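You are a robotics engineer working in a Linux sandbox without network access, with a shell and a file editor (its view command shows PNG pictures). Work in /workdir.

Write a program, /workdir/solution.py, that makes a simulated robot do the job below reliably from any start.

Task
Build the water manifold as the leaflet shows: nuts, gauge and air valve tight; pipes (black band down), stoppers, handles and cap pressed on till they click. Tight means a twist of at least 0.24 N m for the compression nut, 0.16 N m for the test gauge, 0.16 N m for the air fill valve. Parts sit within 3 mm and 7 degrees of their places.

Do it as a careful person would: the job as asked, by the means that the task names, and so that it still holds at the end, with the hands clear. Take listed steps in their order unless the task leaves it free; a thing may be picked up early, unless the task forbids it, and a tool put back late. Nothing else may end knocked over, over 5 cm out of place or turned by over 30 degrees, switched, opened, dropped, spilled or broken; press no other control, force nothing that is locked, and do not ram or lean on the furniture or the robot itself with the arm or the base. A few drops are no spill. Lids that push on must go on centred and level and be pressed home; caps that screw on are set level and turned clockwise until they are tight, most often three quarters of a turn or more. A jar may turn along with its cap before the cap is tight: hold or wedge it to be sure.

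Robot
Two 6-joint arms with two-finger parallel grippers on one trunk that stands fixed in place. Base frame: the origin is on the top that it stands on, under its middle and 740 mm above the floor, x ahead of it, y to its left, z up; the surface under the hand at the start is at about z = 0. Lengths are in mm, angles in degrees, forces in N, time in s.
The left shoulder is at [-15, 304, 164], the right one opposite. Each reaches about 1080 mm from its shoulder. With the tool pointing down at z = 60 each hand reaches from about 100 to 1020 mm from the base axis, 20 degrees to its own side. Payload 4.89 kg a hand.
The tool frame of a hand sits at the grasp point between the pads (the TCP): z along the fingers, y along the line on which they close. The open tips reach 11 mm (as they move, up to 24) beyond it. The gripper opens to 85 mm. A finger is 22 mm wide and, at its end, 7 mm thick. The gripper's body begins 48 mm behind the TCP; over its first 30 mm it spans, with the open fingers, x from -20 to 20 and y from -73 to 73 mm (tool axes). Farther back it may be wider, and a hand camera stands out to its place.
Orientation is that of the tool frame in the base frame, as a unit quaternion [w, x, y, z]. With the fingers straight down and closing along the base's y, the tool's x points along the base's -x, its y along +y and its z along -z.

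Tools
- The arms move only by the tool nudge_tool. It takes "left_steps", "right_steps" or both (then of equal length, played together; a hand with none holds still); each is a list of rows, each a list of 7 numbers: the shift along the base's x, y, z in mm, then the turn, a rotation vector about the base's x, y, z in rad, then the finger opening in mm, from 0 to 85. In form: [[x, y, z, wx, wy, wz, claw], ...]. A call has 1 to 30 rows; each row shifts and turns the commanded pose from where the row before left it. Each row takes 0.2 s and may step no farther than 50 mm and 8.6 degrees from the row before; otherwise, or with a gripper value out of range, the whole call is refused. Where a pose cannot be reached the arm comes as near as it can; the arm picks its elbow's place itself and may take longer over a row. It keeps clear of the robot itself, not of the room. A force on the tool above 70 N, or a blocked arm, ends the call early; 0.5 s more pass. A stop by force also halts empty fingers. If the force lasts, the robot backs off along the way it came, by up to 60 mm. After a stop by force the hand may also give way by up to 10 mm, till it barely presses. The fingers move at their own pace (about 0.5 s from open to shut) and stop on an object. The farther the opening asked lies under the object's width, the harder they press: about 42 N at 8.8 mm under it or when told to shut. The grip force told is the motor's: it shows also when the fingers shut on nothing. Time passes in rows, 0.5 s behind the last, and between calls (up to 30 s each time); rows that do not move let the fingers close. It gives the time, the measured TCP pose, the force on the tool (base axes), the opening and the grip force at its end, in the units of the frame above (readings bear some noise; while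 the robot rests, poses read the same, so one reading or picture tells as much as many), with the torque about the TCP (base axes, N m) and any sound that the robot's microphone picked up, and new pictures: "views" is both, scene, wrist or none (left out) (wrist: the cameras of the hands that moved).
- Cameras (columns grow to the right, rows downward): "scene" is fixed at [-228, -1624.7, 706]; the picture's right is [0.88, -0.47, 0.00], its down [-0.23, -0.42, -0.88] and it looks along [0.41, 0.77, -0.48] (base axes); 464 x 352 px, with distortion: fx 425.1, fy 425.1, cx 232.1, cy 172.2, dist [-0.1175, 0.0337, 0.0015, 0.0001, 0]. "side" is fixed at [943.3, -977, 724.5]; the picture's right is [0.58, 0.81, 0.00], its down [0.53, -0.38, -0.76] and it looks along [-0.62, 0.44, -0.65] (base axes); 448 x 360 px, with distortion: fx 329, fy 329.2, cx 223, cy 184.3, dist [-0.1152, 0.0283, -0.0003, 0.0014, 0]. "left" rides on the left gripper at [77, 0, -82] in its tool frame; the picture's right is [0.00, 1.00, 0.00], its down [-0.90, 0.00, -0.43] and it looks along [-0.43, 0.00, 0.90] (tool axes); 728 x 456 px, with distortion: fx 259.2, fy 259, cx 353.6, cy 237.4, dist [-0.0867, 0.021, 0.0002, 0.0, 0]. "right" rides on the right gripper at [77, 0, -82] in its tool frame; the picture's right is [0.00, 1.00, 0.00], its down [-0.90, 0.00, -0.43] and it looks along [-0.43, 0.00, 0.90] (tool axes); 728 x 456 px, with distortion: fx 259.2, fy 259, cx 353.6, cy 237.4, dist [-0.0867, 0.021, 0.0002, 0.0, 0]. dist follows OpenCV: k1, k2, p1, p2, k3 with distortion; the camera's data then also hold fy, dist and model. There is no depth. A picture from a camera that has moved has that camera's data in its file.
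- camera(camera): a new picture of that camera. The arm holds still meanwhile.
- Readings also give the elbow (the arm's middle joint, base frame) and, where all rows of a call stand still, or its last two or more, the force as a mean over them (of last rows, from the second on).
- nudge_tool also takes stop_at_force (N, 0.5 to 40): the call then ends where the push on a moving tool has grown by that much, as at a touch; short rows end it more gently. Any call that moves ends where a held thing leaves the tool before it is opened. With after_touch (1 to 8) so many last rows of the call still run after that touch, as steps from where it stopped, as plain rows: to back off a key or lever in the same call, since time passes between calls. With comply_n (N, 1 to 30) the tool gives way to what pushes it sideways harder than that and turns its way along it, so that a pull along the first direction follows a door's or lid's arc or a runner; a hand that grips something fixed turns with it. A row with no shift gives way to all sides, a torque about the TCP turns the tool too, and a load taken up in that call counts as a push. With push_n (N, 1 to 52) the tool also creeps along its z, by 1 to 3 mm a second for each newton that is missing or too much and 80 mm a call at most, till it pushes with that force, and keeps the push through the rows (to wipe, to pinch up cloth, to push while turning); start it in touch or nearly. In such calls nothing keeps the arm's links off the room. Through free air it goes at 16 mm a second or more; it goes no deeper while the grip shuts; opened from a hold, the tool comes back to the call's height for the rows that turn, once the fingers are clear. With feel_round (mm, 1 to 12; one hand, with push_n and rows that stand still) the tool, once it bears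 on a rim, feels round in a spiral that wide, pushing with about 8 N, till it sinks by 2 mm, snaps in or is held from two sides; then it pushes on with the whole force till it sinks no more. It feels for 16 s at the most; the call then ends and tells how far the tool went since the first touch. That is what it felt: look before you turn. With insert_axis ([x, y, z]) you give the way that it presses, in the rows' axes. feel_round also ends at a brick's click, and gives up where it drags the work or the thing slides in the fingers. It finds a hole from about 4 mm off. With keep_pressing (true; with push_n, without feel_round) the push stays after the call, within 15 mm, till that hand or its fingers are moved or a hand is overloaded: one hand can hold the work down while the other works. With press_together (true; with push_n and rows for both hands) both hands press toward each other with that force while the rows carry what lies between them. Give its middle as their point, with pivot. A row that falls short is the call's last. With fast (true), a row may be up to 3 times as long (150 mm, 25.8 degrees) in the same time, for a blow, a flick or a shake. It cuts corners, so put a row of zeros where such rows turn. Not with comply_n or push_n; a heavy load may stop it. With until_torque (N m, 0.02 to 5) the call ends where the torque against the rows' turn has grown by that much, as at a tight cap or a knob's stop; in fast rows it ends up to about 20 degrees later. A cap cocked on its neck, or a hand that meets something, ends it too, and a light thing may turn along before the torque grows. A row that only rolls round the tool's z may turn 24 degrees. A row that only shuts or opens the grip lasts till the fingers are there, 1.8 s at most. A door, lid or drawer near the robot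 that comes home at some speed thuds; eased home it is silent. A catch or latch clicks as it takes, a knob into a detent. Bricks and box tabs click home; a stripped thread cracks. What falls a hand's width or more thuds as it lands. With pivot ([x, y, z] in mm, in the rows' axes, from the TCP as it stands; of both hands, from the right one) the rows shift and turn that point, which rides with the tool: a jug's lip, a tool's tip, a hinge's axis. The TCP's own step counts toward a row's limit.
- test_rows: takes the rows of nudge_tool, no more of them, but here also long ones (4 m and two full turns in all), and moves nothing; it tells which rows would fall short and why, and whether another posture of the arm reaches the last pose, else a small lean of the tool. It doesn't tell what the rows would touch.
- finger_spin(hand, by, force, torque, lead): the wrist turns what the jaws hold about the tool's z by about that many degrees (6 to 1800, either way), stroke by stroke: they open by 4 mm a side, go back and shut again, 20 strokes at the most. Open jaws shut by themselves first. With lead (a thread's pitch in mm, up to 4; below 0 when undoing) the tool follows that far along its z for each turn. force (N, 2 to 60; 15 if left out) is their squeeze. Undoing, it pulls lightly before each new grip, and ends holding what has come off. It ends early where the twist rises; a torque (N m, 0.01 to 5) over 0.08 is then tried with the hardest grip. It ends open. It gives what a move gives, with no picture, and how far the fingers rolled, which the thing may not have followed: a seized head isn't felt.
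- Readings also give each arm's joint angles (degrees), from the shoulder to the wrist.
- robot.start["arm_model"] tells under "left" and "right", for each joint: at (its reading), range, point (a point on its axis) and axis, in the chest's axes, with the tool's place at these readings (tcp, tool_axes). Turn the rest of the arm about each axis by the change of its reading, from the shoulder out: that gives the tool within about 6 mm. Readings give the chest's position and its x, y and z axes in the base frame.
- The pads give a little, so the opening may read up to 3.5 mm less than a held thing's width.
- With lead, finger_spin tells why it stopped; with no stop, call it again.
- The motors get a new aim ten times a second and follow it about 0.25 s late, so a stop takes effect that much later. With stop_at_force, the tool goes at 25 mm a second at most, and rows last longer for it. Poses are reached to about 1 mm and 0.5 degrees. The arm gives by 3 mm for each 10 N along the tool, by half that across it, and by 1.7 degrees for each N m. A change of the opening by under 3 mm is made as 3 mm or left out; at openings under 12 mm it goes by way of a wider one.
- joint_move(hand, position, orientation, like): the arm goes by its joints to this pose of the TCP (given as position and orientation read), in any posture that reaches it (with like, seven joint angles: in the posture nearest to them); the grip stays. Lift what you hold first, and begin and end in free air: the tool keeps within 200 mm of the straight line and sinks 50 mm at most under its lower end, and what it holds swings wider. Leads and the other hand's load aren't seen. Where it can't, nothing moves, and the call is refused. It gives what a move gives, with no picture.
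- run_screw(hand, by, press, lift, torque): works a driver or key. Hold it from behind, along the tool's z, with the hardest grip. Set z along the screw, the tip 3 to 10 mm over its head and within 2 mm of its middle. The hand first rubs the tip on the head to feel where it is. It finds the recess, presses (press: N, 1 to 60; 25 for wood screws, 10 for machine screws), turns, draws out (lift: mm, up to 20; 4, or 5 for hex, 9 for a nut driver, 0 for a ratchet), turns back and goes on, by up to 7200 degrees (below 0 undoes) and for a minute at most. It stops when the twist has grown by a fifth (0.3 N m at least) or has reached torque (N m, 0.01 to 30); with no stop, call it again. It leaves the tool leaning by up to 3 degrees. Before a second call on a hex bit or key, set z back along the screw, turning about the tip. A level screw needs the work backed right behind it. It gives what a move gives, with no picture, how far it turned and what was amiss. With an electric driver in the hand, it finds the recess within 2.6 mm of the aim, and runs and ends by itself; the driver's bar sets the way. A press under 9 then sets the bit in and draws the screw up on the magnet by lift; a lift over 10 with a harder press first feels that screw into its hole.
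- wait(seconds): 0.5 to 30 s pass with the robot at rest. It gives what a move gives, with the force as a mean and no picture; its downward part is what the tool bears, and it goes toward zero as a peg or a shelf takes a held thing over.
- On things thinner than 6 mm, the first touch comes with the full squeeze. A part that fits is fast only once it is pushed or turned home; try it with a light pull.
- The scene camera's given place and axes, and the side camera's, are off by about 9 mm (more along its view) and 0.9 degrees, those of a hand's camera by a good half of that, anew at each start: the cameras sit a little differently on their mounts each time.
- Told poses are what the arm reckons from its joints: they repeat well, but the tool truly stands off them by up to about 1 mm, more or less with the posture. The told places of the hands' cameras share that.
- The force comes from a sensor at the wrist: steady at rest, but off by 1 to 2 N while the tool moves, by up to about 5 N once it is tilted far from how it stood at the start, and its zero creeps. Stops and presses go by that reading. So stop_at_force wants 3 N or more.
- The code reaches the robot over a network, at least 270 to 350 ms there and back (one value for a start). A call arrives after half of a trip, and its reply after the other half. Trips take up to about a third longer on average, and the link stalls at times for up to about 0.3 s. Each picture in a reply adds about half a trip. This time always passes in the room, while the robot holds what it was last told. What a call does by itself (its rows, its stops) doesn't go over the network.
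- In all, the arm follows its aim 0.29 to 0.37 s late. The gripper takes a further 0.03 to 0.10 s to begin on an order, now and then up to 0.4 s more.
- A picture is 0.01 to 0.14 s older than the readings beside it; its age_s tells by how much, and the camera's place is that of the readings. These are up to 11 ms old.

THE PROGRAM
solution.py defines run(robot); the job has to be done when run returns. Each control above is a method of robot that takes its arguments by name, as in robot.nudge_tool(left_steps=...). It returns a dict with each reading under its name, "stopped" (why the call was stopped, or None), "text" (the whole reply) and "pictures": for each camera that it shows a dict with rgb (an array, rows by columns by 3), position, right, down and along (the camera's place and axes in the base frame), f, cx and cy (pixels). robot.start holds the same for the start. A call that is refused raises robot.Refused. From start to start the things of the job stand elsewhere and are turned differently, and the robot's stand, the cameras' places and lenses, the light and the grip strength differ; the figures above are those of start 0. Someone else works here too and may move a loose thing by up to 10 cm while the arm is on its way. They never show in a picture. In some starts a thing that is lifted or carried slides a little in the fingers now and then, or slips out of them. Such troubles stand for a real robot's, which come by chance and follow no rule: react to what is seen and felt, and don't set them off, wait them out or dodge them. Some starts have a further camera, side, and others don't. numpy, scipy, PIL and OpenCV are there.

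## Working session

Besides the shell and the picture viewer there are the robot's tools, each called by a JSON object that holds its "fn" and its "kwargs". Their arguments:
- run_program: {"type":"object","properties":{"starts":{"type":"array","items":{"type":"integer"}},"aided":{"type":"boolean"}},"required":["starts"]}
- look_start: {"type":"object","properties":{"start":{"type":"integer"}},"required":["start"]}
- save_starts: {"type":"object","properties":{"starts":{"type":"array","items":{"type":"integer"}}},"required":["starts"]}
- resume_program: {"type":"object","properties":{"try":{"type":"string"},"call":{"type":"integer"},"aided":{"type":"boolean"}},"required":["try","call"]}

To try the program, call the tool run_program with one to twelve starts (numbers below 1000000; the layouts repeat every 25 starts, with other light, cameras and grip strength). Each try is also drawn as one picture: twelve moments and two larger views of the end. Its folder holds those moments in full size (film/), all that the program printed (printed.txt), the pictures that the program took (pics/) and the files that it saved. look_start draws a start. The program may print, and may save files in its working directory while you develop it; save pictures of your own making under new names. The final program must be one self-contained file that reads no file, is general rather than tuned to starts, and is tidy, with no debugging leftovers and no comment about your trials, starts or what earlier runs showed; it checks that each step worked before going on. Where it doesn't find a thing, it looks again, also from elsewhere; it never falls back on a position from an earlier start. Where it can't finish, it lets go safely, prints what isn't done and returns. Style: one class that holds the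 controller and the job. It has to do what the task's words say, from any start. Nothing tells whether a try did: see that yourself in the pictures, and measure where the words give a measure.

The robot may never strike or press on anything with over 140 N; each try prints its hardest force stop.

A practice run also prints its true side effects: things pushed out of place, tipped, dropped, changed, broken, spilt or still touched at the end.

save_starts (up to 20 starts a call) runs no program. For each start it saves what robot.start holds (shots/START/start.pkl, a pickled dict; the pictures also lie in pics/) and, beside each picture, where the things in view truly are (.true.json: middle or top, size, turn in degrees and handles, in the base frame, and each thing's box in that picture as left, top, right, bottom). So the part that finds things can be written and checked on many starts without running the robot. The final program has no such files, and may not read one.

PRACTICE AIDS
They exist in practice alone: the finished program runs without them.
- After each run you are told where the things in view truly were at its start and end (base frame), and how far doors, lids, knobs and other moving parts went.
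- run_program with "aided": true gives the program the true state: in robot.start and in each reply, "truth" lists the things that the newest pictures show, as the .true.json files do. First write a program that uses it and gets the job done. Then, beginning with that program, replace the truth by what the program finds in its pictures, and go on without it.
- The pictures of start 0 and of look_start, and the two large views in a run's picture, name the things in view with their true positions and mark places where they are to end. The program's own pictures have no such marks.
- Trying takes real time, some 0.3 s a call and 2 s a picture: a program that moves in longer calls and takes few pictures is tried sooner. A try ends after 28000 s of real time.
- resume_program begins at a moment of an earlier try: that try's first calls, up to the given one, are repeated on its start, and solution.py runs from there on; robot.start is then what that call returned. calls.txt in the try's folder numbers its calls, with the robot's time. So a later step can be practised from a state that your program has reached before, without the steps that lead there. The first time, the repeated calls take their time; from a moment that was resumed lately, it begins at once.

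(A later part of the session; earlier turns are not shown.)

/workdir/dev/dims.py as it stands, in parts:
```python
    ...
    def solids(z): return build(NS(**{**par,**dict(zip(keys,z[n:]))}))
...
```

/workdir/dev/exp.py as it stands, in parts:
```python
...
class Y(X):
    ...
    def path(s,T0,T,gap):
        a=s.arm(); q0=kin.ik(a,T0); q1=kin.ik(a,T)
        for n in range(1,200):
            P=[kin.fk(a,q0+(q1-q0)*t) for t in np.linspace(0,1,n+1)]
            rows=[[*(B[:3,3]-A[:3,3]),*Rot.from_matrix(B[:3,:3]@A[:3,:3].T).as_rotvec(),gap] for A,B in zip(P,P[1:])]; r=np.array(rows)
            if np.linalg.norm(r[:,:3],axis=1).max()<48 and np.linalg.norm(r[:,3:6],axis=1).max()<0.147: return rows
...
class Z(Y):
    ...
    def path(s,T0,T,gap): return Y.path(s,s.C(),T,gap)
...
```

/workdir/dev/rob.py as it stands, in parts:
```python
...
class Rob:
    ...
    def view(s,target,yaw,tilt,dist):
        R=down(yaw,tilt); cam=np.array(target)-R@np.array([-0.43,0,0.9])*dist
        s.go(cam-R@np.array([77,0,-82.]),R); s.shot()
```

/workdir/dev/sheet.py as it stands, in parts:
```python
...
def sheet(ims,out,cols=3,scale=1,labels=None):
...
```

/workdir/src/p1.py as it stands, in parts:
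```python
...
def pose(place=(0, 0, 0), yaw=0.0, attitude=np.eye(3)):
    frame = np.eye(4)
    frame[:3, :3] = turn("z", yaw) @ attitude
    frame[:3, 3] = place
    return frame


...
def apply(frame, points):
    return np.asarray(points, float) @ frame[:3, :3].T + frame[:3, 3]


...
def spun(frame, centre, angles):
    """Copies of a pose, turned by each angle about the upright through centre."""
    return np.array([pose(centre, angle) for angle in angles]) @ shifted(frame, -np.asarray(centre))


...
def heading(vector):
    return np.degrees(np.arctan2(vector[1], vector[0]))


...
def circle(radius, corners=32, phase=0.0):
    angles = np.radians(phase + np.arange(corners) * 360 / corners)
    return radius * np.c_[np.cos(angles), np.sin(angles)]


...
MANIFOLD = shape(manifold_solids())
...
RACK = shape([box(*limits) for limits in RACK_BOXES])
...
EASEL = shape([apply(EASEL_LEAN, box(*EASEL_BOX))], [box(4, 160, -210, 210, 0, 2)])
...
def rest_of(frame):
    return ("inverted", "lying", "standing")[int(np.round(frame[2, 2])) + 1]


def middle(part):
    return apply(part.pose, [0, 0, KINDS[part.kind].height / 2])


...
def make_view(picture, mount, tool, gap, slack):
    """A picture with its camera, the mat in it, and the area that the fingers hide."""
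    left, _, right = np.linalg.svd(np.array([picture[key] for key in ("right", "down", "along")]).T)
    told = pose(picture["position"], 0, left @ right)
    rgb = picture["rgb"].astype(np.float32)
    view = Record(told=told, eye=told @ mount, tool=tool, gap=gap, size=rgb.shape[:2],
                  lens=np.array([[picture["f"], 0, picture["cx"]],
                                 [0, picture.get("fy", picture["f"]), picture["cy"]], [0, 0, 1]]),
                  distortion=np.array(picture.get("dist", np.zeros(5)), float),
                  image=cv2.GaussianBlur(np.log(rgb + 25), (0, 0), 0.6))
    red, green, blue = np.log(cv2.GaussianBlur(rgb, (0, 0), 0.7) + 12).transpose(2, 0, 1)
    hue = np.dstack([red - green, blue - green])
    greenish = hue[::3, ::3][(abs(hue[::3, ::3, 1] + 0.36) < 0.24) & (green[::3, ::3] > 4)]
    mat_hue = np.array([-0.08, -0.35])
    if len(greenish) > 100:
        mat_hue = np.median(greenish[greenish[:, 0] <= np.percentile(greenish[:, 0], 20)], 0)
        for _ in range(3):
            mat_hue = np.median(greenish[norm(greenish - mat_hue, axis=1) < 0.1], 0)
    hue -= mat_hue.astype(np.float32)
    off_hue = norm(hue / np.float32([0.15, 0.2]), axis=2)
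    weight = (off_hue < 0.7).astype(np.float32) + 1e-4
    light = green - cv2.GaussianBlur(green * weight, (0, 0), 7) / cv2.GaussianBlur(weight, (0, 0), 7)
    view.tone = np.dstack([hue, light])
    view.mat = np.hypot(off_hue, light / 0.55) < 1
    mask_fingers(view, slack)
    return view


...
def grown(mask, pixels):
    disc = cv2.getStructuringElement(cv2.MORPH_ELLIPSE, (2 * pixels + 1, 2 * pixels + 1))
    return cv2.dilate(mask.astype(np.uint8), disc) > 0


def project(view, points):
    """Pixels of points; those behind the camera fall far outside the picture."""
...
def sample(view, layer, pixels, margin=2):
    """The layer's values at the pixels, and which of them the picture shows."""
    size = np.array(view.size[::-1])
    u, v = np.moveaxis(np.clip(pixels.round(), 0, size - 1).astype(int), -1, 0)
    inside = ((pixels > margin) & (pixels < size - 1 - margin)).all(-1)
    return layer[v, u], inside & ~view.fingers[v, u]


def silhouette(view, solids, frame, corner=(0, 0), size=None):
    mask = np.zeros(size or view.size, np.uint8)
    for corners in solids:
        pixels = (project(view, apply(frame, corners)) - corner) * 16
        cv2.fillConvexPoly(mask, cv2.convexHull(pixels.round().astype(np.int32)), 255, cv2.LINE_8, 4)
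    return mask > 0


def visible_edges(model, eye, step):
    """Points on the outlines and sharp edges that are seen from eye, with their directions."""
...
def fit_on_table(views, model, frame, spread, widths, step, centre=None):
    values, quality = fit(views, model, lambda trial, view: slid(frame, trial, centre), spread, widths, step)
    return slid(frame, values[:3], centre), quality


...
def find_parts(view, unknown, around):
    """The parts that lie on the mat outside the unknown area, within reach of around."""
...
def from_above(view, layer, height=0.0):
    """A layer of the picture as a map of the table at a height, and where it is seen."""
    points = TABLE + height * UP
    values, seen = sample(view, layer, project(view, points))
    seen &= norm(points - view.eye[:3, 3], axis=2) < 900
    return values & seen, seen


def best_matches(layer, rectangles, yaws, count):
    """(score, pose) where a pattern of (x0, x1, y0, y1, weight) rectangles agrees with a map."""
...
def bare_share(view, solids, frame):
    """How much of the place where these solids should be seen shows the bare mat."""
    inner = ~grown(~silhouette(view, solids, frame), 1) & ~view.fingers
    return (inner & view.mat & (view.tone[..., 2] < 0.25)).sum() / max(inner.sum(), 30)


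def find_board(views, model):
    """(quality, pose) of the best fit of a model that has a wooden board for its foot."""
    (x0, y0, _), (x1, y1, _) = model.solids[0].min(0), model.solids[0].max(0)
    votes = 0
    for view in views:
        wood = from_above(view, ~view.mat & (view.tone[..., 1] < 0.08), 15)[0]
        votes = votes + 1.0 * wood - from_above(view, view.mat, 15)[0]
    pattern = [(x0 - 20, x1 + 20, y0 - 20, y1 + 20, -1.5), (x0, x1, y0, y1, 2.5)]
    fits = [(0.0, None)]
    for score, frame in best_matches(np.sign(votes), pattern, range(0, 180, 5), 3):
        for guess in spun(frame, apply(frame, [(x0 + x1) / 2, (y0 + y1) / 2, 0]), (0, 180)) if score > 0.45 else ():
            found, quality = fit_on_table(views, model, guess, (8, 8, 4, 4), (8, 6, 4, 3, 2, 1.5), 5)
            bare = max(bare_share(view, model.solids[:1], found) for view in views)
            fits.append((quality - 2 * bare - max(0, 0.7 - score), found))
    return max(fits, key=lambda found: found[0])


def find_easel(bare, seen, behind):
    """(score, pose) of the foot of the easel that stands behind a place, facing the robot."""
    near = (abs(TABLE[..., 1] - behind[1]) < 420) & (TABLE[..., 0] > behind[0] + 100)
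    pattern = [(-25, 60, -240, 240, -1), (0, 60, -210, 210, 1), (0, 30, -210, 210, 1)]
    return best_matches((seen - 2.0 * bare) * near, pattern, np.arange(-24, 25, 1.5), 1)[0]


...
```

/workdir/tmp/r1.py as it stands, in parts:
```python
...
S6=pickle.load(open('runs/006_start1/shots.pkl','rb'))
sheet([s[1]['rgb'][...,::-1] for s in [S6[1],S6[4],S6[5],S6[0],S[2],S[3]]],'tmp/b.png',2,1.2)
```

```bash
cd /workdir && cat src/p1.py src/p2.py > mb.py && cat > tmp/t4.py <<'E'
import sys,pickle,time; sys.path[:0]=['/workdir']; from mb import *; from sheet import sheet
def toolpose(r,h): o=r[h+'_orientation']; return pose(r[h+'_position'],0,Rotation.from_quat([*o[1:],o[0]]).as_matrix())
def overlay(im,view,model,frame,col,step=1.5):
    P,_=visible_edges(model,apply(inv(frame),view.eye[:3,3]),step)
    for p in project(view,apply(frame,P)): cv2.circle(im,(int(round(p[0])),int(round(p[1]))),0,col,-1)
f=lambda M:None if M is None else np.round([*M[:2,3],heading(M[:,0])])
if __name__=='__main__':
  ims=[]
  for n in (0,1,5,9,12,18):
    S=pickle.load(open(f'runs/006_start{n}/shots.pkl','rb')); T=pickle.load(open(f'tmp/truth{n}.pkl','rb'))
    print(n,[ (t['centre'],t['yaw']) for t in T if 'manifold' in t['name'] or 'red pex' in t['name']])
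    if n==0:
        for h,p,r in S: print(h,r[h+'_position'],r[h+'_orientation'])
    V=[make_view(p,np.eye(4),toolpose(r,h),85,18) for h,p,r in S if h=='right']
    V=V[1:5]
    t1=time.time(); q,M=find_board(V,MANIFOLD); q2,Rk=find_board(V,RACK); t2=time.time()
    bare=seen=False
    for v in V:
        b,s=from_above(v,v.mat); bare=bare|b; seen=seen|s
    q3,E=find_easel(bare,seen,M[:3,3]); t3=time.time()
    print('  ',round(q,2),f(M),'rack',round(q2,2),f(Rk),'easel',round(q3,2),f(E),np.round([t2-t1,t3-t2],2))
    h,p,r=[s for s in S if s[0]=='right'][1]; v=V[0]
    im=p['rgb'][...,::-1].copy(); im[v.fingers]//=2
    for m,F in((MANIFOLD,M),(RACK,Rk),(EASEL,E)):
        if F is not None: overlay(im,v,m,F,(255,255,0))
    ims.append(im)
  sheet(ims,'tmp/a.png',2,1)
E
python3 tmp/t4.py
```

```text
0 [([277.0, -590.0, 42.0], -90.0), ([417.0, -286.0, 53.0], -96.0)]
left [380.0, 300.0, 399.6] [-0.085, 0.0, 0.996, -0.003]
right [379.3, -300.0, 400.0] [-0.087, 0.0, 0.996, 0.0]
right [330.0, -750.0, 279.9] [-0.087, 0.0, 0.996, 0.003]
right [361.5, -430.4, 280.0] [-0.087, 0.0, 0.996, 0.001]
right [329.5, -149.1, 280.0] [-0.087, 0.0, 0.996, -0.001]
left [329.3, 59.3, 280.1] [-0.089, -0.001, 0.996, 0.002]
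left [360.0, 330.9, 280.5] [-0.089, -0.001, 0.996, -0.003]
   0.45 [ 276. -591.  -90.] rack 0.51 [ 419. -288.   84.] easel 0.93 [ 510. -585.   -2.] [1.85 0.25]
1 [([278.0, 10.0, 42.0], -90.0), ([471.0, 221.0, 53.0], -83.0)]
   0.69 [278.  17. -90.] rack 0.41 [475. 236.  97.] easel 0.82 [520. -45.  -2.] [1.68 0.27]
5 [([181.0, -186.0, 42.0], -171.0), ([355.0, 8.0, 53.0], -80.0)]
   0.38 [ 182. -188. -171.] rack 0.57 [357.  10.  99.] easel 0.87 [ 525. -255.    4.] [1.84 0.27]
9 [([205.0, -94.0, 42.0], 110.0), ([374.0, 215.0, 53.0], -90.0)]
   0.32 [ 209. -100.  110.] rack 0.48 [377. 210.  90.] easel 0.89 [ 535. -150.    0.] [1.75 0.26]
12 [([227.0, -140.0, 42.0], -90.0), ([338.0, 190.0, 53.0], -78.0)]
   0.51 [ 233. -143.  -90.] rack 0.39 [345. 188. 101.] easel 0.82 [ 485. -125.    0.] [1.76 0.27]
18 [([162.0, -125.0, 42.0], -178.0), ([392.0, 87.0, 53.0], -87.0)]Traceback (most recent call last):
  File "/workdir/tmp/t4.py", line 20, in <module>
    q3,E=find_easel(bare,seen,M[:3,3]); t3=time.time()
                              ~^^^^^^
TypeError: 'NoneType' object is not subscriptable
```

```bash
cd /workdir && cat > tmp/t5.py <<'E'
import sys; sys.path[:0]=['/workdir','/workdir/tmp']; from t4 import *
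ims=[]
for n in (0,5,9,18):
    S=pickle.load(open(f'runs/006_start{n}/shots.pkl','rb')); T=pickle.load(open(f'tmp/truth{n}.pkl','rb'))
    print(n,[ (t['centre'],t['yaw']) for t in T if 'manifold' in t['name'] or 'red pex' in t['name']])
    V=[make_view(p,np.eye(4),toolpose(r,h),85,18) for h,p,r in S if h=='right']
    votes=0
    for view in V:
        wood = from_above(view, ~view.mat & (view.tone[..., 1] < 0.08), 15)[0]
        votes = votes + 1.0 * wood - from_above(view, view.mat, 15)[0]
    ims.append(cv2.cvtColor((np.sign(votes)*127+128).astype(np.uint8)[::-1,::-1],cv2.COLOR_GRAY2BGR))
    for model in (MANIFOLD,RACK):
        (x0, y0, _), (x1, y1, _) = model.solids[0].min(0), model.solids[0].max(0)
        pattern = [(x0 - 20, x1 + 20, y0 - 20, y1 + 20, -1.5), (x0, x1, y0, y1, 2.5)]
        for score, frame in best_matches(np.sign(votes), pattern, range(0, 180, 5), 3):
            print('  score',round(score,2),f(frame))
            for guess in spun(frame, apply(frame, [(x0 + x1) / 2, (y0 + y1) / 2, 0]), (0, 180)):
                out=[]
                for v in V:
                    found, quality = fit_on_table([v], model, guess, (8, 8, 4, 4), (8, 6, 4, 3, 2, 1.5), 5)
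                    sh=sample(v,v.mat,project(v,apply(found,model.skins[0])))[1].mean()
                    out.append(f'{quality:.2f}/{bare_share(v, model.solids[:1], found):.2f}/{sh:.1f}')
                print('      ',f(guess),out)
sheet(ims,'tmp/a.png',2,1.5)
E
python3 tmp/t5.py
```

```text
0 [([277.0, -590.0, 42.0], -90.0), ([417.0, -286.0, 53.0], -96.0)]
  score 0.92 [ 275. -585.   90.]
       [ 275. -585.   90.] ['0.24/0.07/1.0', '0.29/0.02/1.0', '0.22/0.03/1.0', '0.33/0.03/0.7']
       [ 275. -585.  -90.] ['0.65/0.01/1.0', '0.75/0.01/1.0', '0.75/0.01/1.0', '0.69/0.03/0.7']
  score 0.79 [ 275. -610.   90.]
       [ 275. -610.   90.] ['0.21/0.12/1.0', '0.27/0.05/1.0', '0.24/0.05/1.0', '0.29/0.03/0.6']
       [ 275. -610.  -90.] ['0.38/0.05/1.0', '0.42/0.05/1.0', '0.38/0.05/1.0', '0.50/0.03/0.6']
  score 0.76 [ 275. -560.   90.]
       [ 275. -560.   90.] ['0.20/0.10/1.0', '0.25/0.10/1.0', '0.18/0.11/1.0', '0.26/0.10/0.7']
       [ 275. -560.  -90.] ['0.37/0.08/1.0', '0.37/0.09/1.0', '0.37/0.09/1.0', '0.41/0.09/0.7']
  score 0.89 [ 415. -290.   85.]
       [ 415. -290.   85.] ['0.85/0.00/1.0', '0.73/0.03/1.0', '0.76/0.02/1.0', '0.44/0.02/0.9']
       [ 355. -285.  -95.] ['0.40/0.00/1.0', '0.37/0.02/1.0', '0.41/0.01/1.0', '0.35/0.01/0.9']
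  score 0.63 [ 415. -265.   90.]
       [ 415. -265.   90.] ['0.66/0.11/1.0', '0.58/0.12/1.0', '0.56/0.12/1.0', '0.24/0.16/0.8']
       [ 355. -265.  -90.] ['0.42/0.01/1.0', '0.32/0.09/1.0', '0.30/0.11/1.0', '0.26/0.10/0.8']
  score 0.62 [ 410. -315.   85.]
       [ 410. -315.   85.] ['0.60/0.19/1.0', '0.67/0.01/1.0', '0.54/0.11/1.0', '0.24/0.21/0.9']
       [ 350. -310.  -95.] ['0.28/0.18/1.0', '0.38/0.06/1.0', '0.26/0.10/1.0', '0.20/0.20/0.9']
5 [([181.0, -186.0, 42.0], -171.0), ([355.0, 8.0, 53.0], -80.0)]
  score 0.68 [ 185. -190.   10.]
       [ 185. -190.   10.] ['0.38/0.09/0.8', '0.50/0.08/0.3', '0.33/0.05/0.7', '0.33/0.04/0.7']
       [ 185. -190. -170.] ['0.81/0.08/0.8', '0.59/0.08/0.3', '0.73/0.05/0.7', '0.84/0.04/0.7']
  score 0.66 [ 210. -185.   10.]
       [ 210. -185.   10.] ['0.32/0.14/0.8', '0.38/0.29/0.3', '0.23/0.11/0.7', '0.26/0.09/0.8']
       [ 210. -185. -170.] ['0.45/0.13/0.8', '0.32/0.28/0.3', '0.34/0.10/0.7', '0.41/0.09/0.8']
  score 0.61 [ 235. -180.   10.]
       [ 235. -180.   10.] ['0.30/0.22/1.0', '0.31/0.36/0.4', '0.24/0.16/0.8', '0.27/0.15/0.9']
       [ 235. -180. -170.] ['0.45/0.21/1.0', '0.34/0.38/0.4', '0.36/0.16/0.8', '0.42/0.15/0.9']
  score 0.82 [355.   0. 100.]
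       [355.   0. 100.] ['0.87/0.00/1.0', '0.00/0.00/0.0', '0.62/0.02/1.0', '0.70/0.01/1.0']
       [296. -10. -80.] ['0.48/0.00/1.0', '0.00/0.00/0.0', '0.36/0.02/1.0', '0.40/0.01/1.0']
  score 0.61 [350.  25. 100.]
       [350.  25. 100.] ['0.68/0.02/1.0', '0.00/0.00/0.0', '0.39/0.08/1.0', '0.48/0.13/1.0']
       [291.  15. -80.] ['0.37/0.03/1.0', '0.00/0.00/0.0', '0.36/0.11/1.0', '0.30/0.11/1.0']
  score 0.57 [ 335. -180.  100.]
       [ 335. -180.  100.] ['0.22/0.26/1.0', '0.16/0.31/0.5', '0.27/0.22/1.0', '0.37/0.20/1.0']
       [ 276. -190.  -80.] ['0.23/0.25/1.0', '0.08/0.32/0.5', '0.27/0.17/1.0', '0.33/0.20/1.0']
9 [([205.0, -94.0, 42.0], 110.0), ([374.0, 215.0, 53.0], -90.0)]
  score 0.89 [ 210. -100.  110.]
       [ 210. -100.  110.] ['0.71/0.01/1.0', '0.53/0.03/0.3', '0.71/0.03/0.8', '0.71/0.03/1.0']
       [ 210. -100.  -70.] ['0.27/0.01/1.0', '0.46/0.04/0.3', '0.24/0.02/0.9', '0.32/0.03/1.0']
  score 0.77 [200. -75. 110.]
       [200. -75. 110.] ['0.37/0.08/1.0', '0.48/0.05/0.2', '0.42/0.04/0.7', '0.39/0.08/1.0']
       [200. -75. -70.] ['0.18/0.10/1.0', '0.48/0.05/0.2', '0.28/0.04/0.7', '0.25/0.09/1.0']
  score 0.73 [ 220. -125.  110.]
       [ 220. -125.  110.] ['0.37/0.06/1.0', '0.39/0.19/0.3', '0.42/0.07/1.0', '0.39/0.08/1.0']
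       [ 220. -125.  -70.] ['0.19/0.06/1.0', '0.35/0.20/0.3', '0.19/0.08/1.0', '0.25/0.09/1.0']
  score 0.78 [375. 195.  90.]
       [375. 195.  90.] ['0.77/0.00/1.0', '0.00/0.00/0.0', '0.43/0.32/0.3', '0.70/0.01/1.0']
       [315. 195. -90.] ['0.43/0.00/1.0', '0.00/0.00/0.0', '0.58/0.12/0.2', '0.44/0.00/1.0']
  score 0.63 [375. 170.  90.]
       [375. 170.  90.] ['0.48/0.14/1.0', '0.00/0.00/0.0', '0.08/0.60/0.4', '0.46/0.17/1.0']
       [315. 170. -90.] ['0.25/0.13/1.0', '0.00/0.00/0.0', '0.16/0.60/0.4', '0.19/0.32/1.0']
  score 0.63 [375. 220.  90.]
       [375. 220.  90.] ['0.77/0.00/1.0', '0.00/0.00/0.0', '0.71/0.00/0.2', '0.57/0.04/1.0']
       [315. 220. -90.] ['0.43/0.01/1.0', '0.00/0.00/0.0', '0.50/0.00/0.2', '0.37/0.04/1.0']
18 [([162.0, -125.0, 42.0], -178.0), ([392.0, 87.0, 53.0], -87.0)]
  score 0.62 [ 165. -125.    0.]
       [ 165. -125.    0.] ['0.33/0.10/0.7', '0.08/0.88/0.1', '0.20/0.04/0.6', '0.27/0.11/0.7']
       [ 165. -125.  180.] ['0.72/0.09/0.7', '0.29/0.88/0.1', '0.64/0.04/0.6', '0.82/0.10/0.7']
  score 0.59 [ 215. -125.    0.]
       [ 215. -125.    0.] ['0.27/0.20/0.9', '0.03/0.96/0.2', '0.17/0.14/0.7', '0.21/0.21/0.8']
       [ 215. -125.  180.] ['0.40/0.18/0.9', '0.03/0.96/0.2', '0.24/0.12/0.7', '0.38/0.21/0.8']
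  score 0.58 [ 190. -125.    0.]
       [ 190. -125.    0.] ['0.28/0.15/0.8', '0.05/0.93/0.1', '0.13/0.13/0.7', '0.19/0.17/0.7']
       [ 190. -125.  180.] ['0.43/0.13/0.8', '0.05/0.93/0.1', '0.24/0.09/0.7', '0.36/0.16/0.7']
  score 0.73 [400.  85.  90.]
       [400.  85.  90.] ['0.82/0.01/1.0', '0.00/0.00/0.0', '0.55/0.06/0.8', '0.49/0.00/0.9']
       [340.  85. -90.] ['0.46/0.00/1.0', '0.00/0.00/0.0', '0.38/0.04/0.8', '0.42/0.00/0.9']
  score 0.61 [395. 110.  95.]
       [395. 110.  95.] ['0.80/0.01/1.0', '0.00/0.00/0.0', '0.54/0.00/0.7', '0.50/0.01/0.9']
       [335. 105. -85.] ['0.33/0.02/1.0', '0.00/0.00/0.0', '0.34/0.00/0.7', '0.33/0.04/0.9']
  score 0.59 [400.  60.  90.]
       [400.  60.  90.] ['0.61/0.12/1.0', '0.00/0.00/0.0', '0.43/0.20/1.0', '0.31/0.15/0.8']
       [340.  60. -90.] ['0.40/0.03/1.0', '0.00/0.00/0.0', '0.27/0.18/0.9', '0.21/0.16/0.8']
```

View /workdir/tmp/a.png

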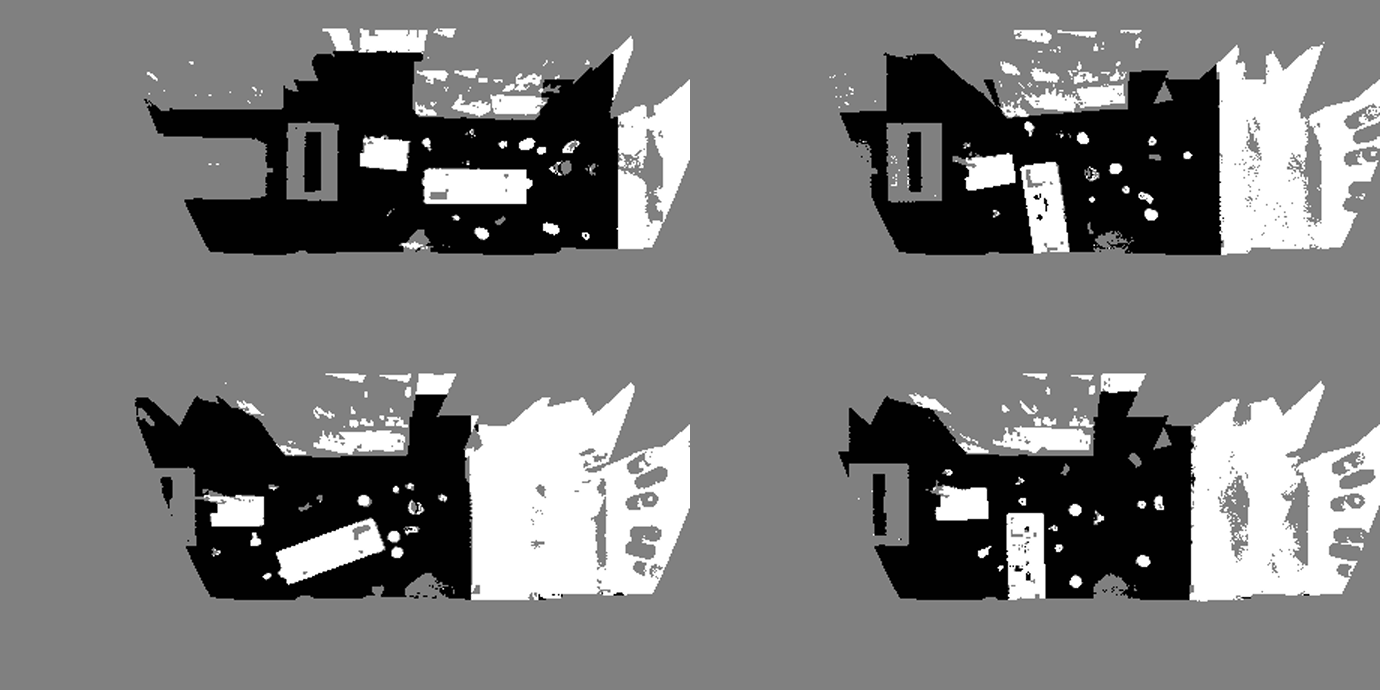

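```bash
cd /workdir && cat > tmp/t5.py <<'E'
import sys; sys.path[:0]=['/workdir','/workdir/tmp']; from t4 import *
ims=[]
for n in (5,18):
    S=pickle.load(open(f'runs/006_start{n}/shots.pkl','rb'))
    h,p,r=S[4]
    v=make_view(p,np.eye(4),toolpose(r,h),85,18)
    im=p['rgb'][...,::-1].copy(); ims.append(im.copy()); im[v.mat]=(0,80,0); ims.append(im)
sheet(ims,'tmp/a.png',2,1)
E
python3 tmp/t5.py
```

```text
(no output)
```

View /workdir/tmp/a.png

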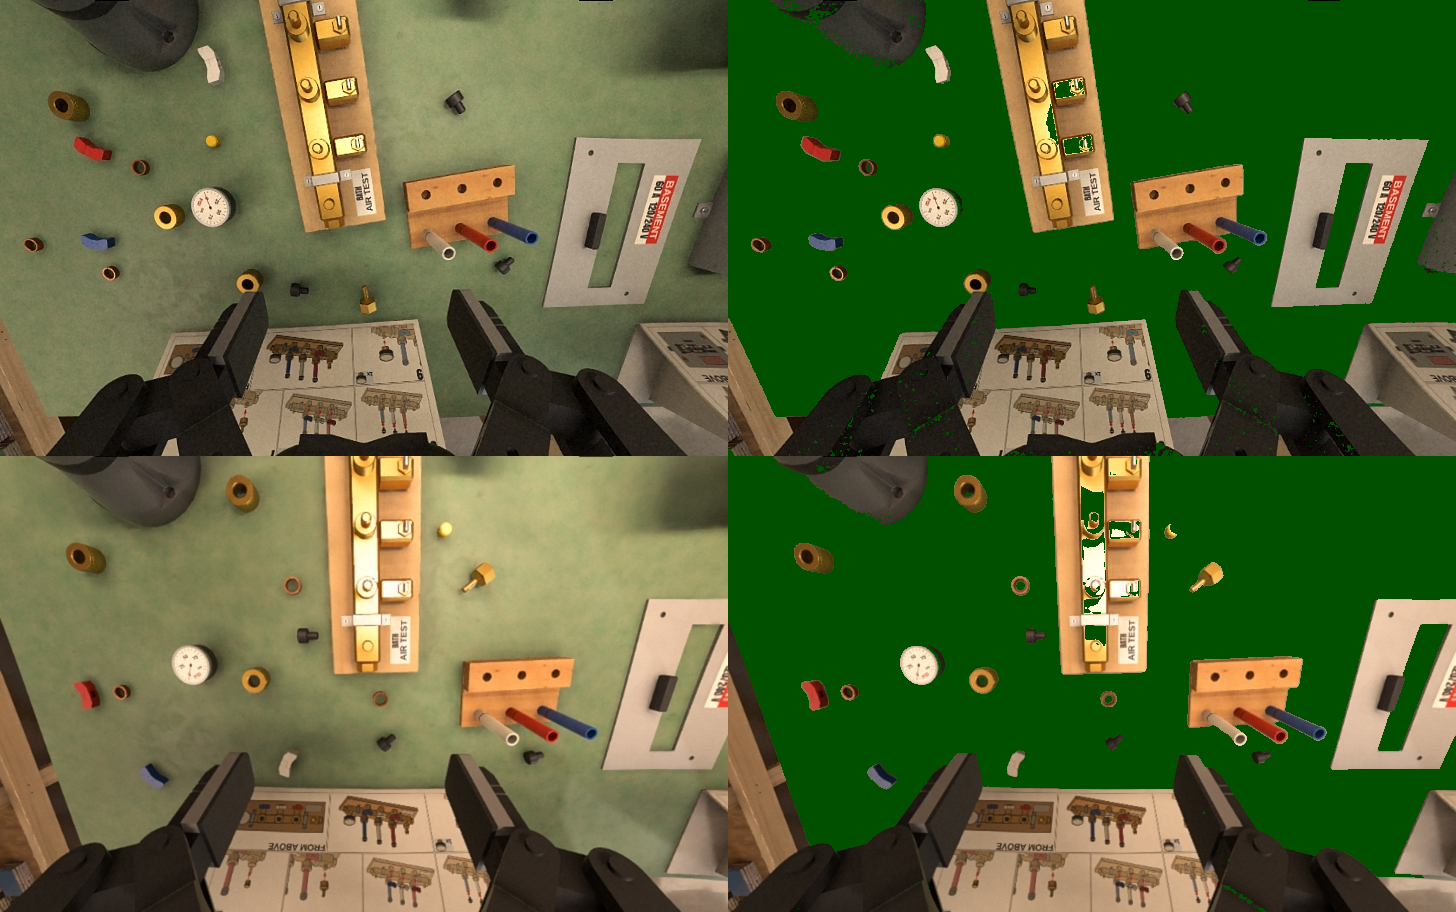

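```bash
cd /workdir && python3 - <<'E'
s=open('src/p1.py').read()
s=s.replace("""    view.mat = np.hypot(off_hue, light / 0.55) < 1
""","""    view.mat = (np.hypot(off_hue, light / 0.55) < 1) & (red < np.log(242 + 12))
""")
s=s.replace("""    weight = (off_hue < 0.7).astype(np.float32) + 1e-4
""","""    weight = ((off_hue < 0.7) & (red < np.log(242 + 12))).astype(np.float32) + 1e-4
""")
old=s[s.index("    fits = [(0.0, None)]\n"):s.index("def find_easel")]
new='''    fits = [(0.0, None)]
    for score, frame in best_matches(np.sign(votes), pattern, range(0, 180, 5), 3):
        shown = [sample(view, view.mat, project(view, apply(frame, model.skins[0])))[1].mean() for view in views]
        guesses = spun(frame, apply(frame, [(x0 + x1) / 2, (y0 + y1) / 2, 0]), (0, 180))
        for k in np.argsort(shown)[-3:]:
            for guess in guesses if score > 0.45 and shown[k] > 0.55 else ():
                found, quality = fit_on_table([views[k]], model, guess, (8, 8, 4, 4), (8, 6, 4, 3, 2, 1.5), 5)
                fits.append((quality - 2 * bare_share(views[k], model.solids[:1], found), found))
    return max(fits, key=lambda found: found[0])


'''
s=s.replace(old,new)
s=s.replace("    return (inner & view.mat & (view.tone[..., 2] < 0.25)).sum() / max(inner.sum(), 30)","    return (inner & view.mat).sum() / max(inner.sum(), 30)")
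open('src/p1.py','w').write(s)
E
cat src/p1.py src/p2.py > mb.py; python3 tmp/t4.py
```

```text
0 [([277.0, -590.0, 42.0], -90.0), ([417.0, -286.0, 53.0], -96.0)]
left [380.0, 300.0, 399.6] [-0.085, 0.0, 0.996, -0.003]
right [379.3, -300.0, 400.0] [-0.087, 0.0, 0.996, 0.0]
right [330.0, -750.0, 279.9] [-0.087, 0.0, 0.996, 0.003]
right [361.5, -430.4, 280.0] [-0.087, 0.0, 0.996, 0.001]
right [329.5, -149.1, 280.0] [-0.087, 0.0, 0.996, -0.001]
left [329.3, 59.3, 280.1] [-0.089, -0.001, 0.996, 0.002]
left [360.0, 330.9, 280.5] [-0.089, -0.001, 0.996, -0.003]
   0.73 [ 276. -590.  -90.] rack 0.73 [ 419. -286.   84.] easel 0.93 [ 510. -585.   -2.] [1.91 0.27]
1 [([278.0, 10.0, 42.0], -90.0), ([471.0, 221.0, 53.0], -83.0)]
   0.8 [278.  18. -90.] rack 0.67 [471. 228.  97.] easel 0.82 [520. -45.  -2.] [1.43 0.26]
5 [([181.0, -186.0, 42.0], -171.0), ([355.0, 8.0, 53.0], -80.0)]
   0.83 [ 183. -188. -171.] rack 0.67 [358.  11. 100.] easel 0.87 [ 525. -255.    4.] [1.5  0.27]
9 [([205.0, -94.0, 42.0], 110.0), ([374.0, 215.0, 53.0], -90.0)]
   0.71 [ 210. -100.  110.] rack 0.69 [377. 210.  90.] easel 0.89 [ 535. -150.    0.] [1.45 0.27]
12 [([227.0, -140.0, 42.0], -90.0), ([338.0, 190.0, 53.0], -78.0)]
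   0.73 [ 232. -143.  -90.] rack 0.55 [345. 187. 100.] easel 0.82 [ 485. -125.    0.] [1.51 0.25]
18 [([162.0, -125.0, 42.0], -178.0), ([392.0, 87.0, 53.0], -87.0)]
   0.78 [ 165. -125. -178.] rack 0.62 [399.  96.  92.] easel 0.8 [ 540. -135.    0.] [1.46 0.27]
```

View /workdir/tmp/a.png

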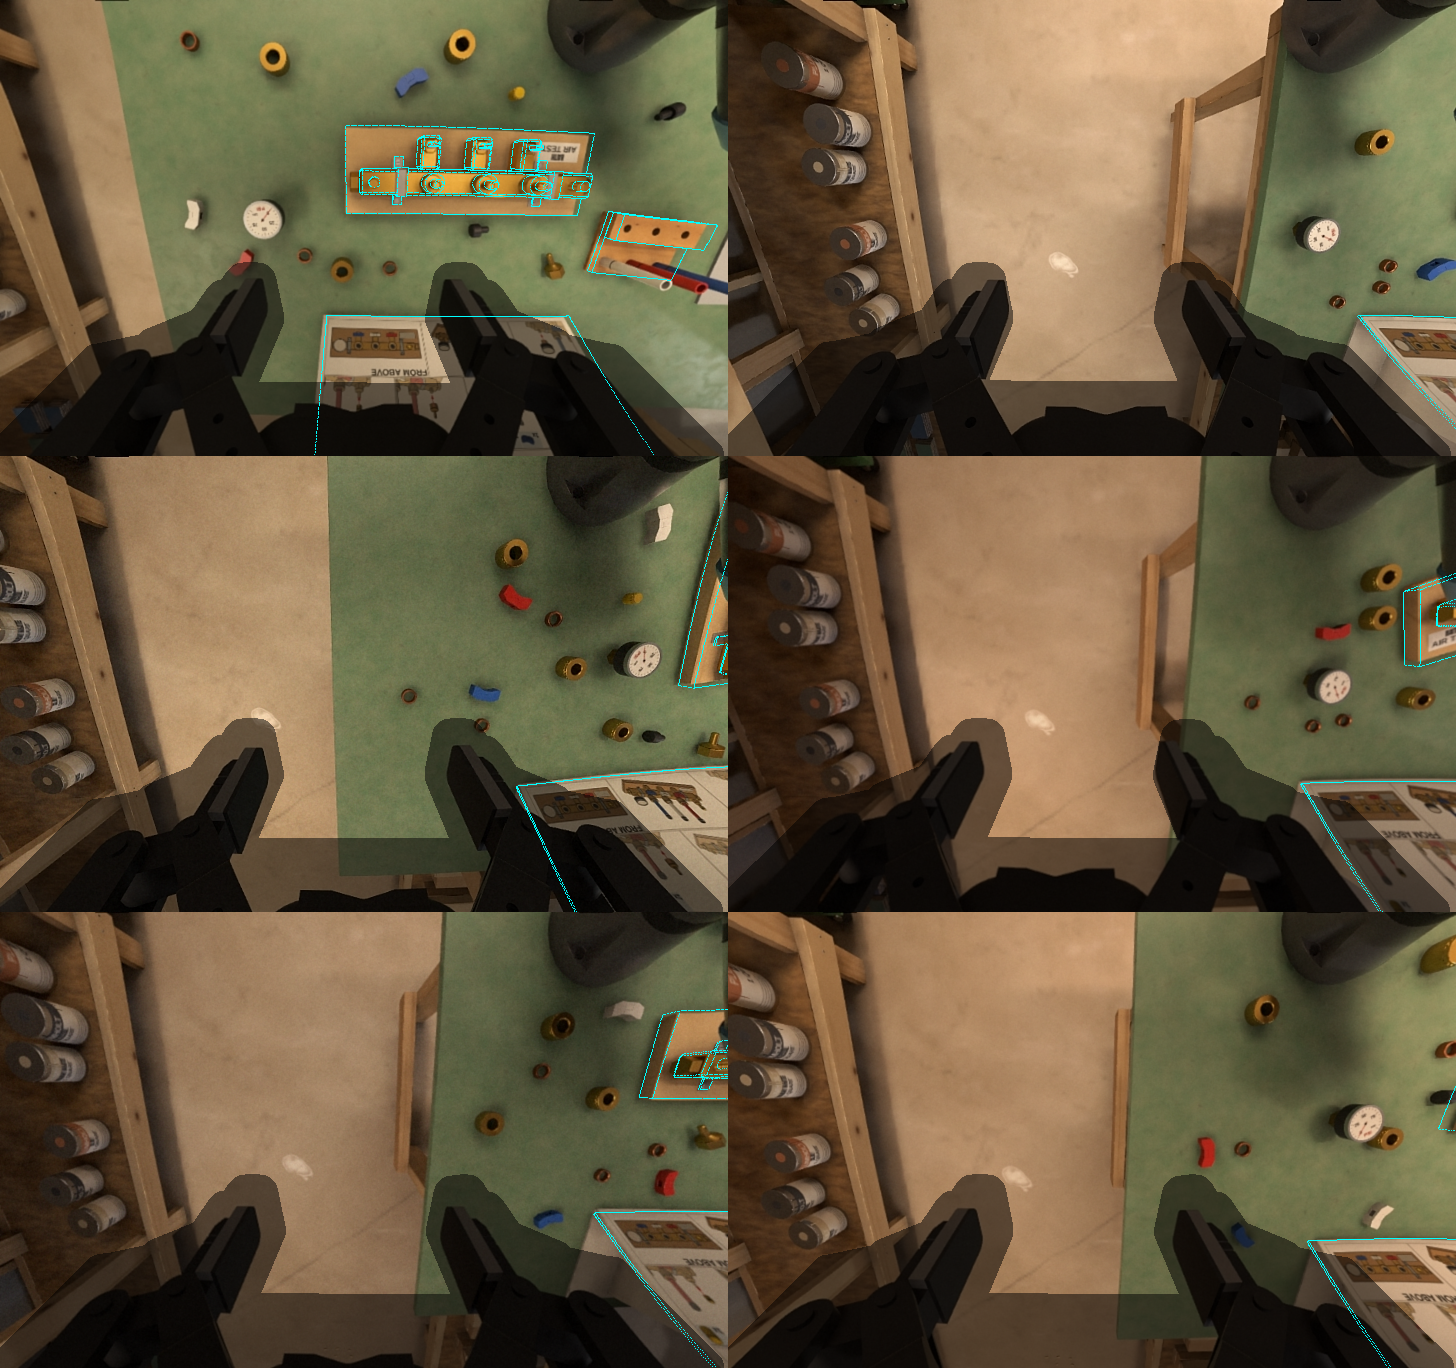

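```bash
cd /workdir && python3 -c "
import pickle
for t in pickle.load(open('tmp/truth1.pkl','rb')): print(t)
" && cat > tmp/t6.py <<'E'
import sys; sys.path[:0]=['/workdir','/workdir/tmp']; from t4 import *
ims=[]
for n in (0,1,5,9,12,18):
    S=pickle.load(open(f'runs/006_start{n}/shots.pkl','rb')); T=pickle.load(open(f'tmp/truth{n}.pkl','rb'))
    S=[s for s in S if s[0]=='right']
    V=[make_view(p,np.eye(4),toolpose(r,h),85,18) for h,p,r in S]
    q,M=find_board(V,MANIFOLD); q2,Rk=find_board(V,RACK)
    for k in ((1,2) if n==0 else (2,3)):
        v=V[k]; t=time.time()
        unk=grown(silhouette(v,MANIFOLD.skins,M)|silhouette(v,RACK.skins,Rk),5)|v.fingers
        P=find_parts(v,unk,M[:3,3])
        im=S[k][1]['rgb'][...,::-1].copy()
        print(n,k,round(time.time()-t,1),len(P))
        for p in P:
            overlay(im,v,KINDS[p.kind].model,p.pose,(255,255,0),3)
            u=project(v,middle(p)).astype(int)
            cv2.putText(im,f'{p.tone[:3]} {p.kind} {rest_of(p.pose)[0]} {p.score:.2f}',(u[0]-30,u[1]-18),0,0.35,(255,255,255),1,cv2.LINE_AA)
        ims.append(im)
sheet(ims[:6],'tmp/a.png',2,1);sheet(ims[6:],'tmp/b.png',2,1)
E
python3 tmp/t6.py
```

```text
{'name': 'water manifold', 'centre': [278.0, 10.0, 42.0], 'size': [340.0, 115.0, 84.0], 'yaw': -90.0, 'tilt': 0, 'foot_top_z': [0.0, 84.0]}
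{'name': 'compression ring', 'centre': [486.0, -316.0, 5.0], 'size': [20.0, 20.0, 9.0], 'yaw': -98.0, 'tilt': 0, 'foot_top_z': [0.0, 9.0]}
{'name': 'compression ring', 'centre': [420.0, -244.0, 5.0], 'size': [20.0, 20.0, 9.0], 'yaw': -83.0, 'tilt': 0, 'foot_top_z': [0.0, 9.0]}
{'name': 'compression ring', 'centre': [459.0, -243.0, 5.0], 'size': [20.0, 20.0, 9.0], 'yaw': 112.0, 'tilt': 0, 'foot_top_z': [0.0, 9.0]}
{'name': 'red pex pipe', 'centre': [471.0, 221.0, 53.0], 'size': [15.0, 15.0, 90.0], 'yaw': -83.0, 'tilt': 0, 'foot_top_z': [8.0, 98.0], 'box': [136, 29, 208, 72]}
{'name': 'compression nut', 'centre': [130.0, -91.0, 11.0], 'size': [31.0, 31.0, 22.0], 'yaw': -138.0, 'tilt': 0, 'foot_top_z': [0.0, 22.0]}
{'name': 'pipe stopper', 'centre': [160.0, 71.0, 11.0], 'size': [21.0, 21.0, 27.0], 'yaw': 48.0, 'tilt': 90, 'foot_top_z': [0.0, 21.0]}
{'name': 'red valve handle', 'centre': [436.0, 11.0, 7.0], 'size': [42.0, 14.0, 19.0], 'yaw': -97.0, 'tilt': 90, 'foot_top_z': [0.0, 14.0], 'box': [-19, 9, 49, 44]}
{'name': 'white pex pipe', 'centre': [477.0, 171.0, 53.0], 'size': [15.0, 15.0, 90.0], 'yaw': -83.0, 'tilt': 0, 'foot_top_z': [8.0, 98.0], 'box': [87, 39, 170, 80]}
{'name': 'compression nut', 'centre': [86.0, -153.0, 11.0], 'size': [31.0, 31.0, 22.0], 'yaw': 15.0, 'tilt': 0, 'foot_top_z': [0.0, 22.0]}
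{'name': 'pipe stopper', 'centre': [136.0, 276.0, 11.0], 'size': [21.0, 21.0, 27.0], 'yaw': 22.0, 'tilt': 90, 'foot_top_z': [0.0, 21.0]}
{'name': 'white valve handle', 'centre': [128.0, -12.0, 7.0], 'size': [42.0, 14.0, 19.0], 'yaw': 59.0, 'tilt': 90, 'foot_top_z': [0.0, 14.0]}
{'name': 'blue pex pipe', 'centre': [466.0, 271.0, 53.0], 'size': [15.0, 15.0, 90.0], 'yaw': -83.0, 'tilt': 0, 'foot_top_z': [8.0, 98.0], 'box': [186, 20, 245, 65]}
{'name': 'compression nut', 'centre': [227.0, -336.0, 11.0], 'size': [31.0, 31.0, 22.0], 'yaw': -5.0, 'tilt': 0, 'foot_top_z': [0.0, 22.0]}
{'name': 'pipe stopper', 'centre': [454.0, 63.0, 11.0], 'size': [21.0, 21.0, 27.0], 'yaw': 17.0, 'tilt': 90, 'foot_top_z': [0.0, 21.0], 'box': [49, 31, 83, 64]}
{'name': 'blue valve handle', 'centre': [423.0, -166.0, 7.0], 'size': [42.0, 14.0, 19.0], 'yaw': 127.0, 'tilt': 90, 'foot_top_z': [0.0, 14.0]}
0 1 0.7 14
0 2 0.6 10
1 2 0.4 6
1 3 0.7 12
5 2 0.7 11
5 3 0.6 13
9 2 0.6 10
9 3 0.7 12
12 2 0.6 11
12 3 0.6 14
18 2 0.5 11
18 3 0.8 17
```

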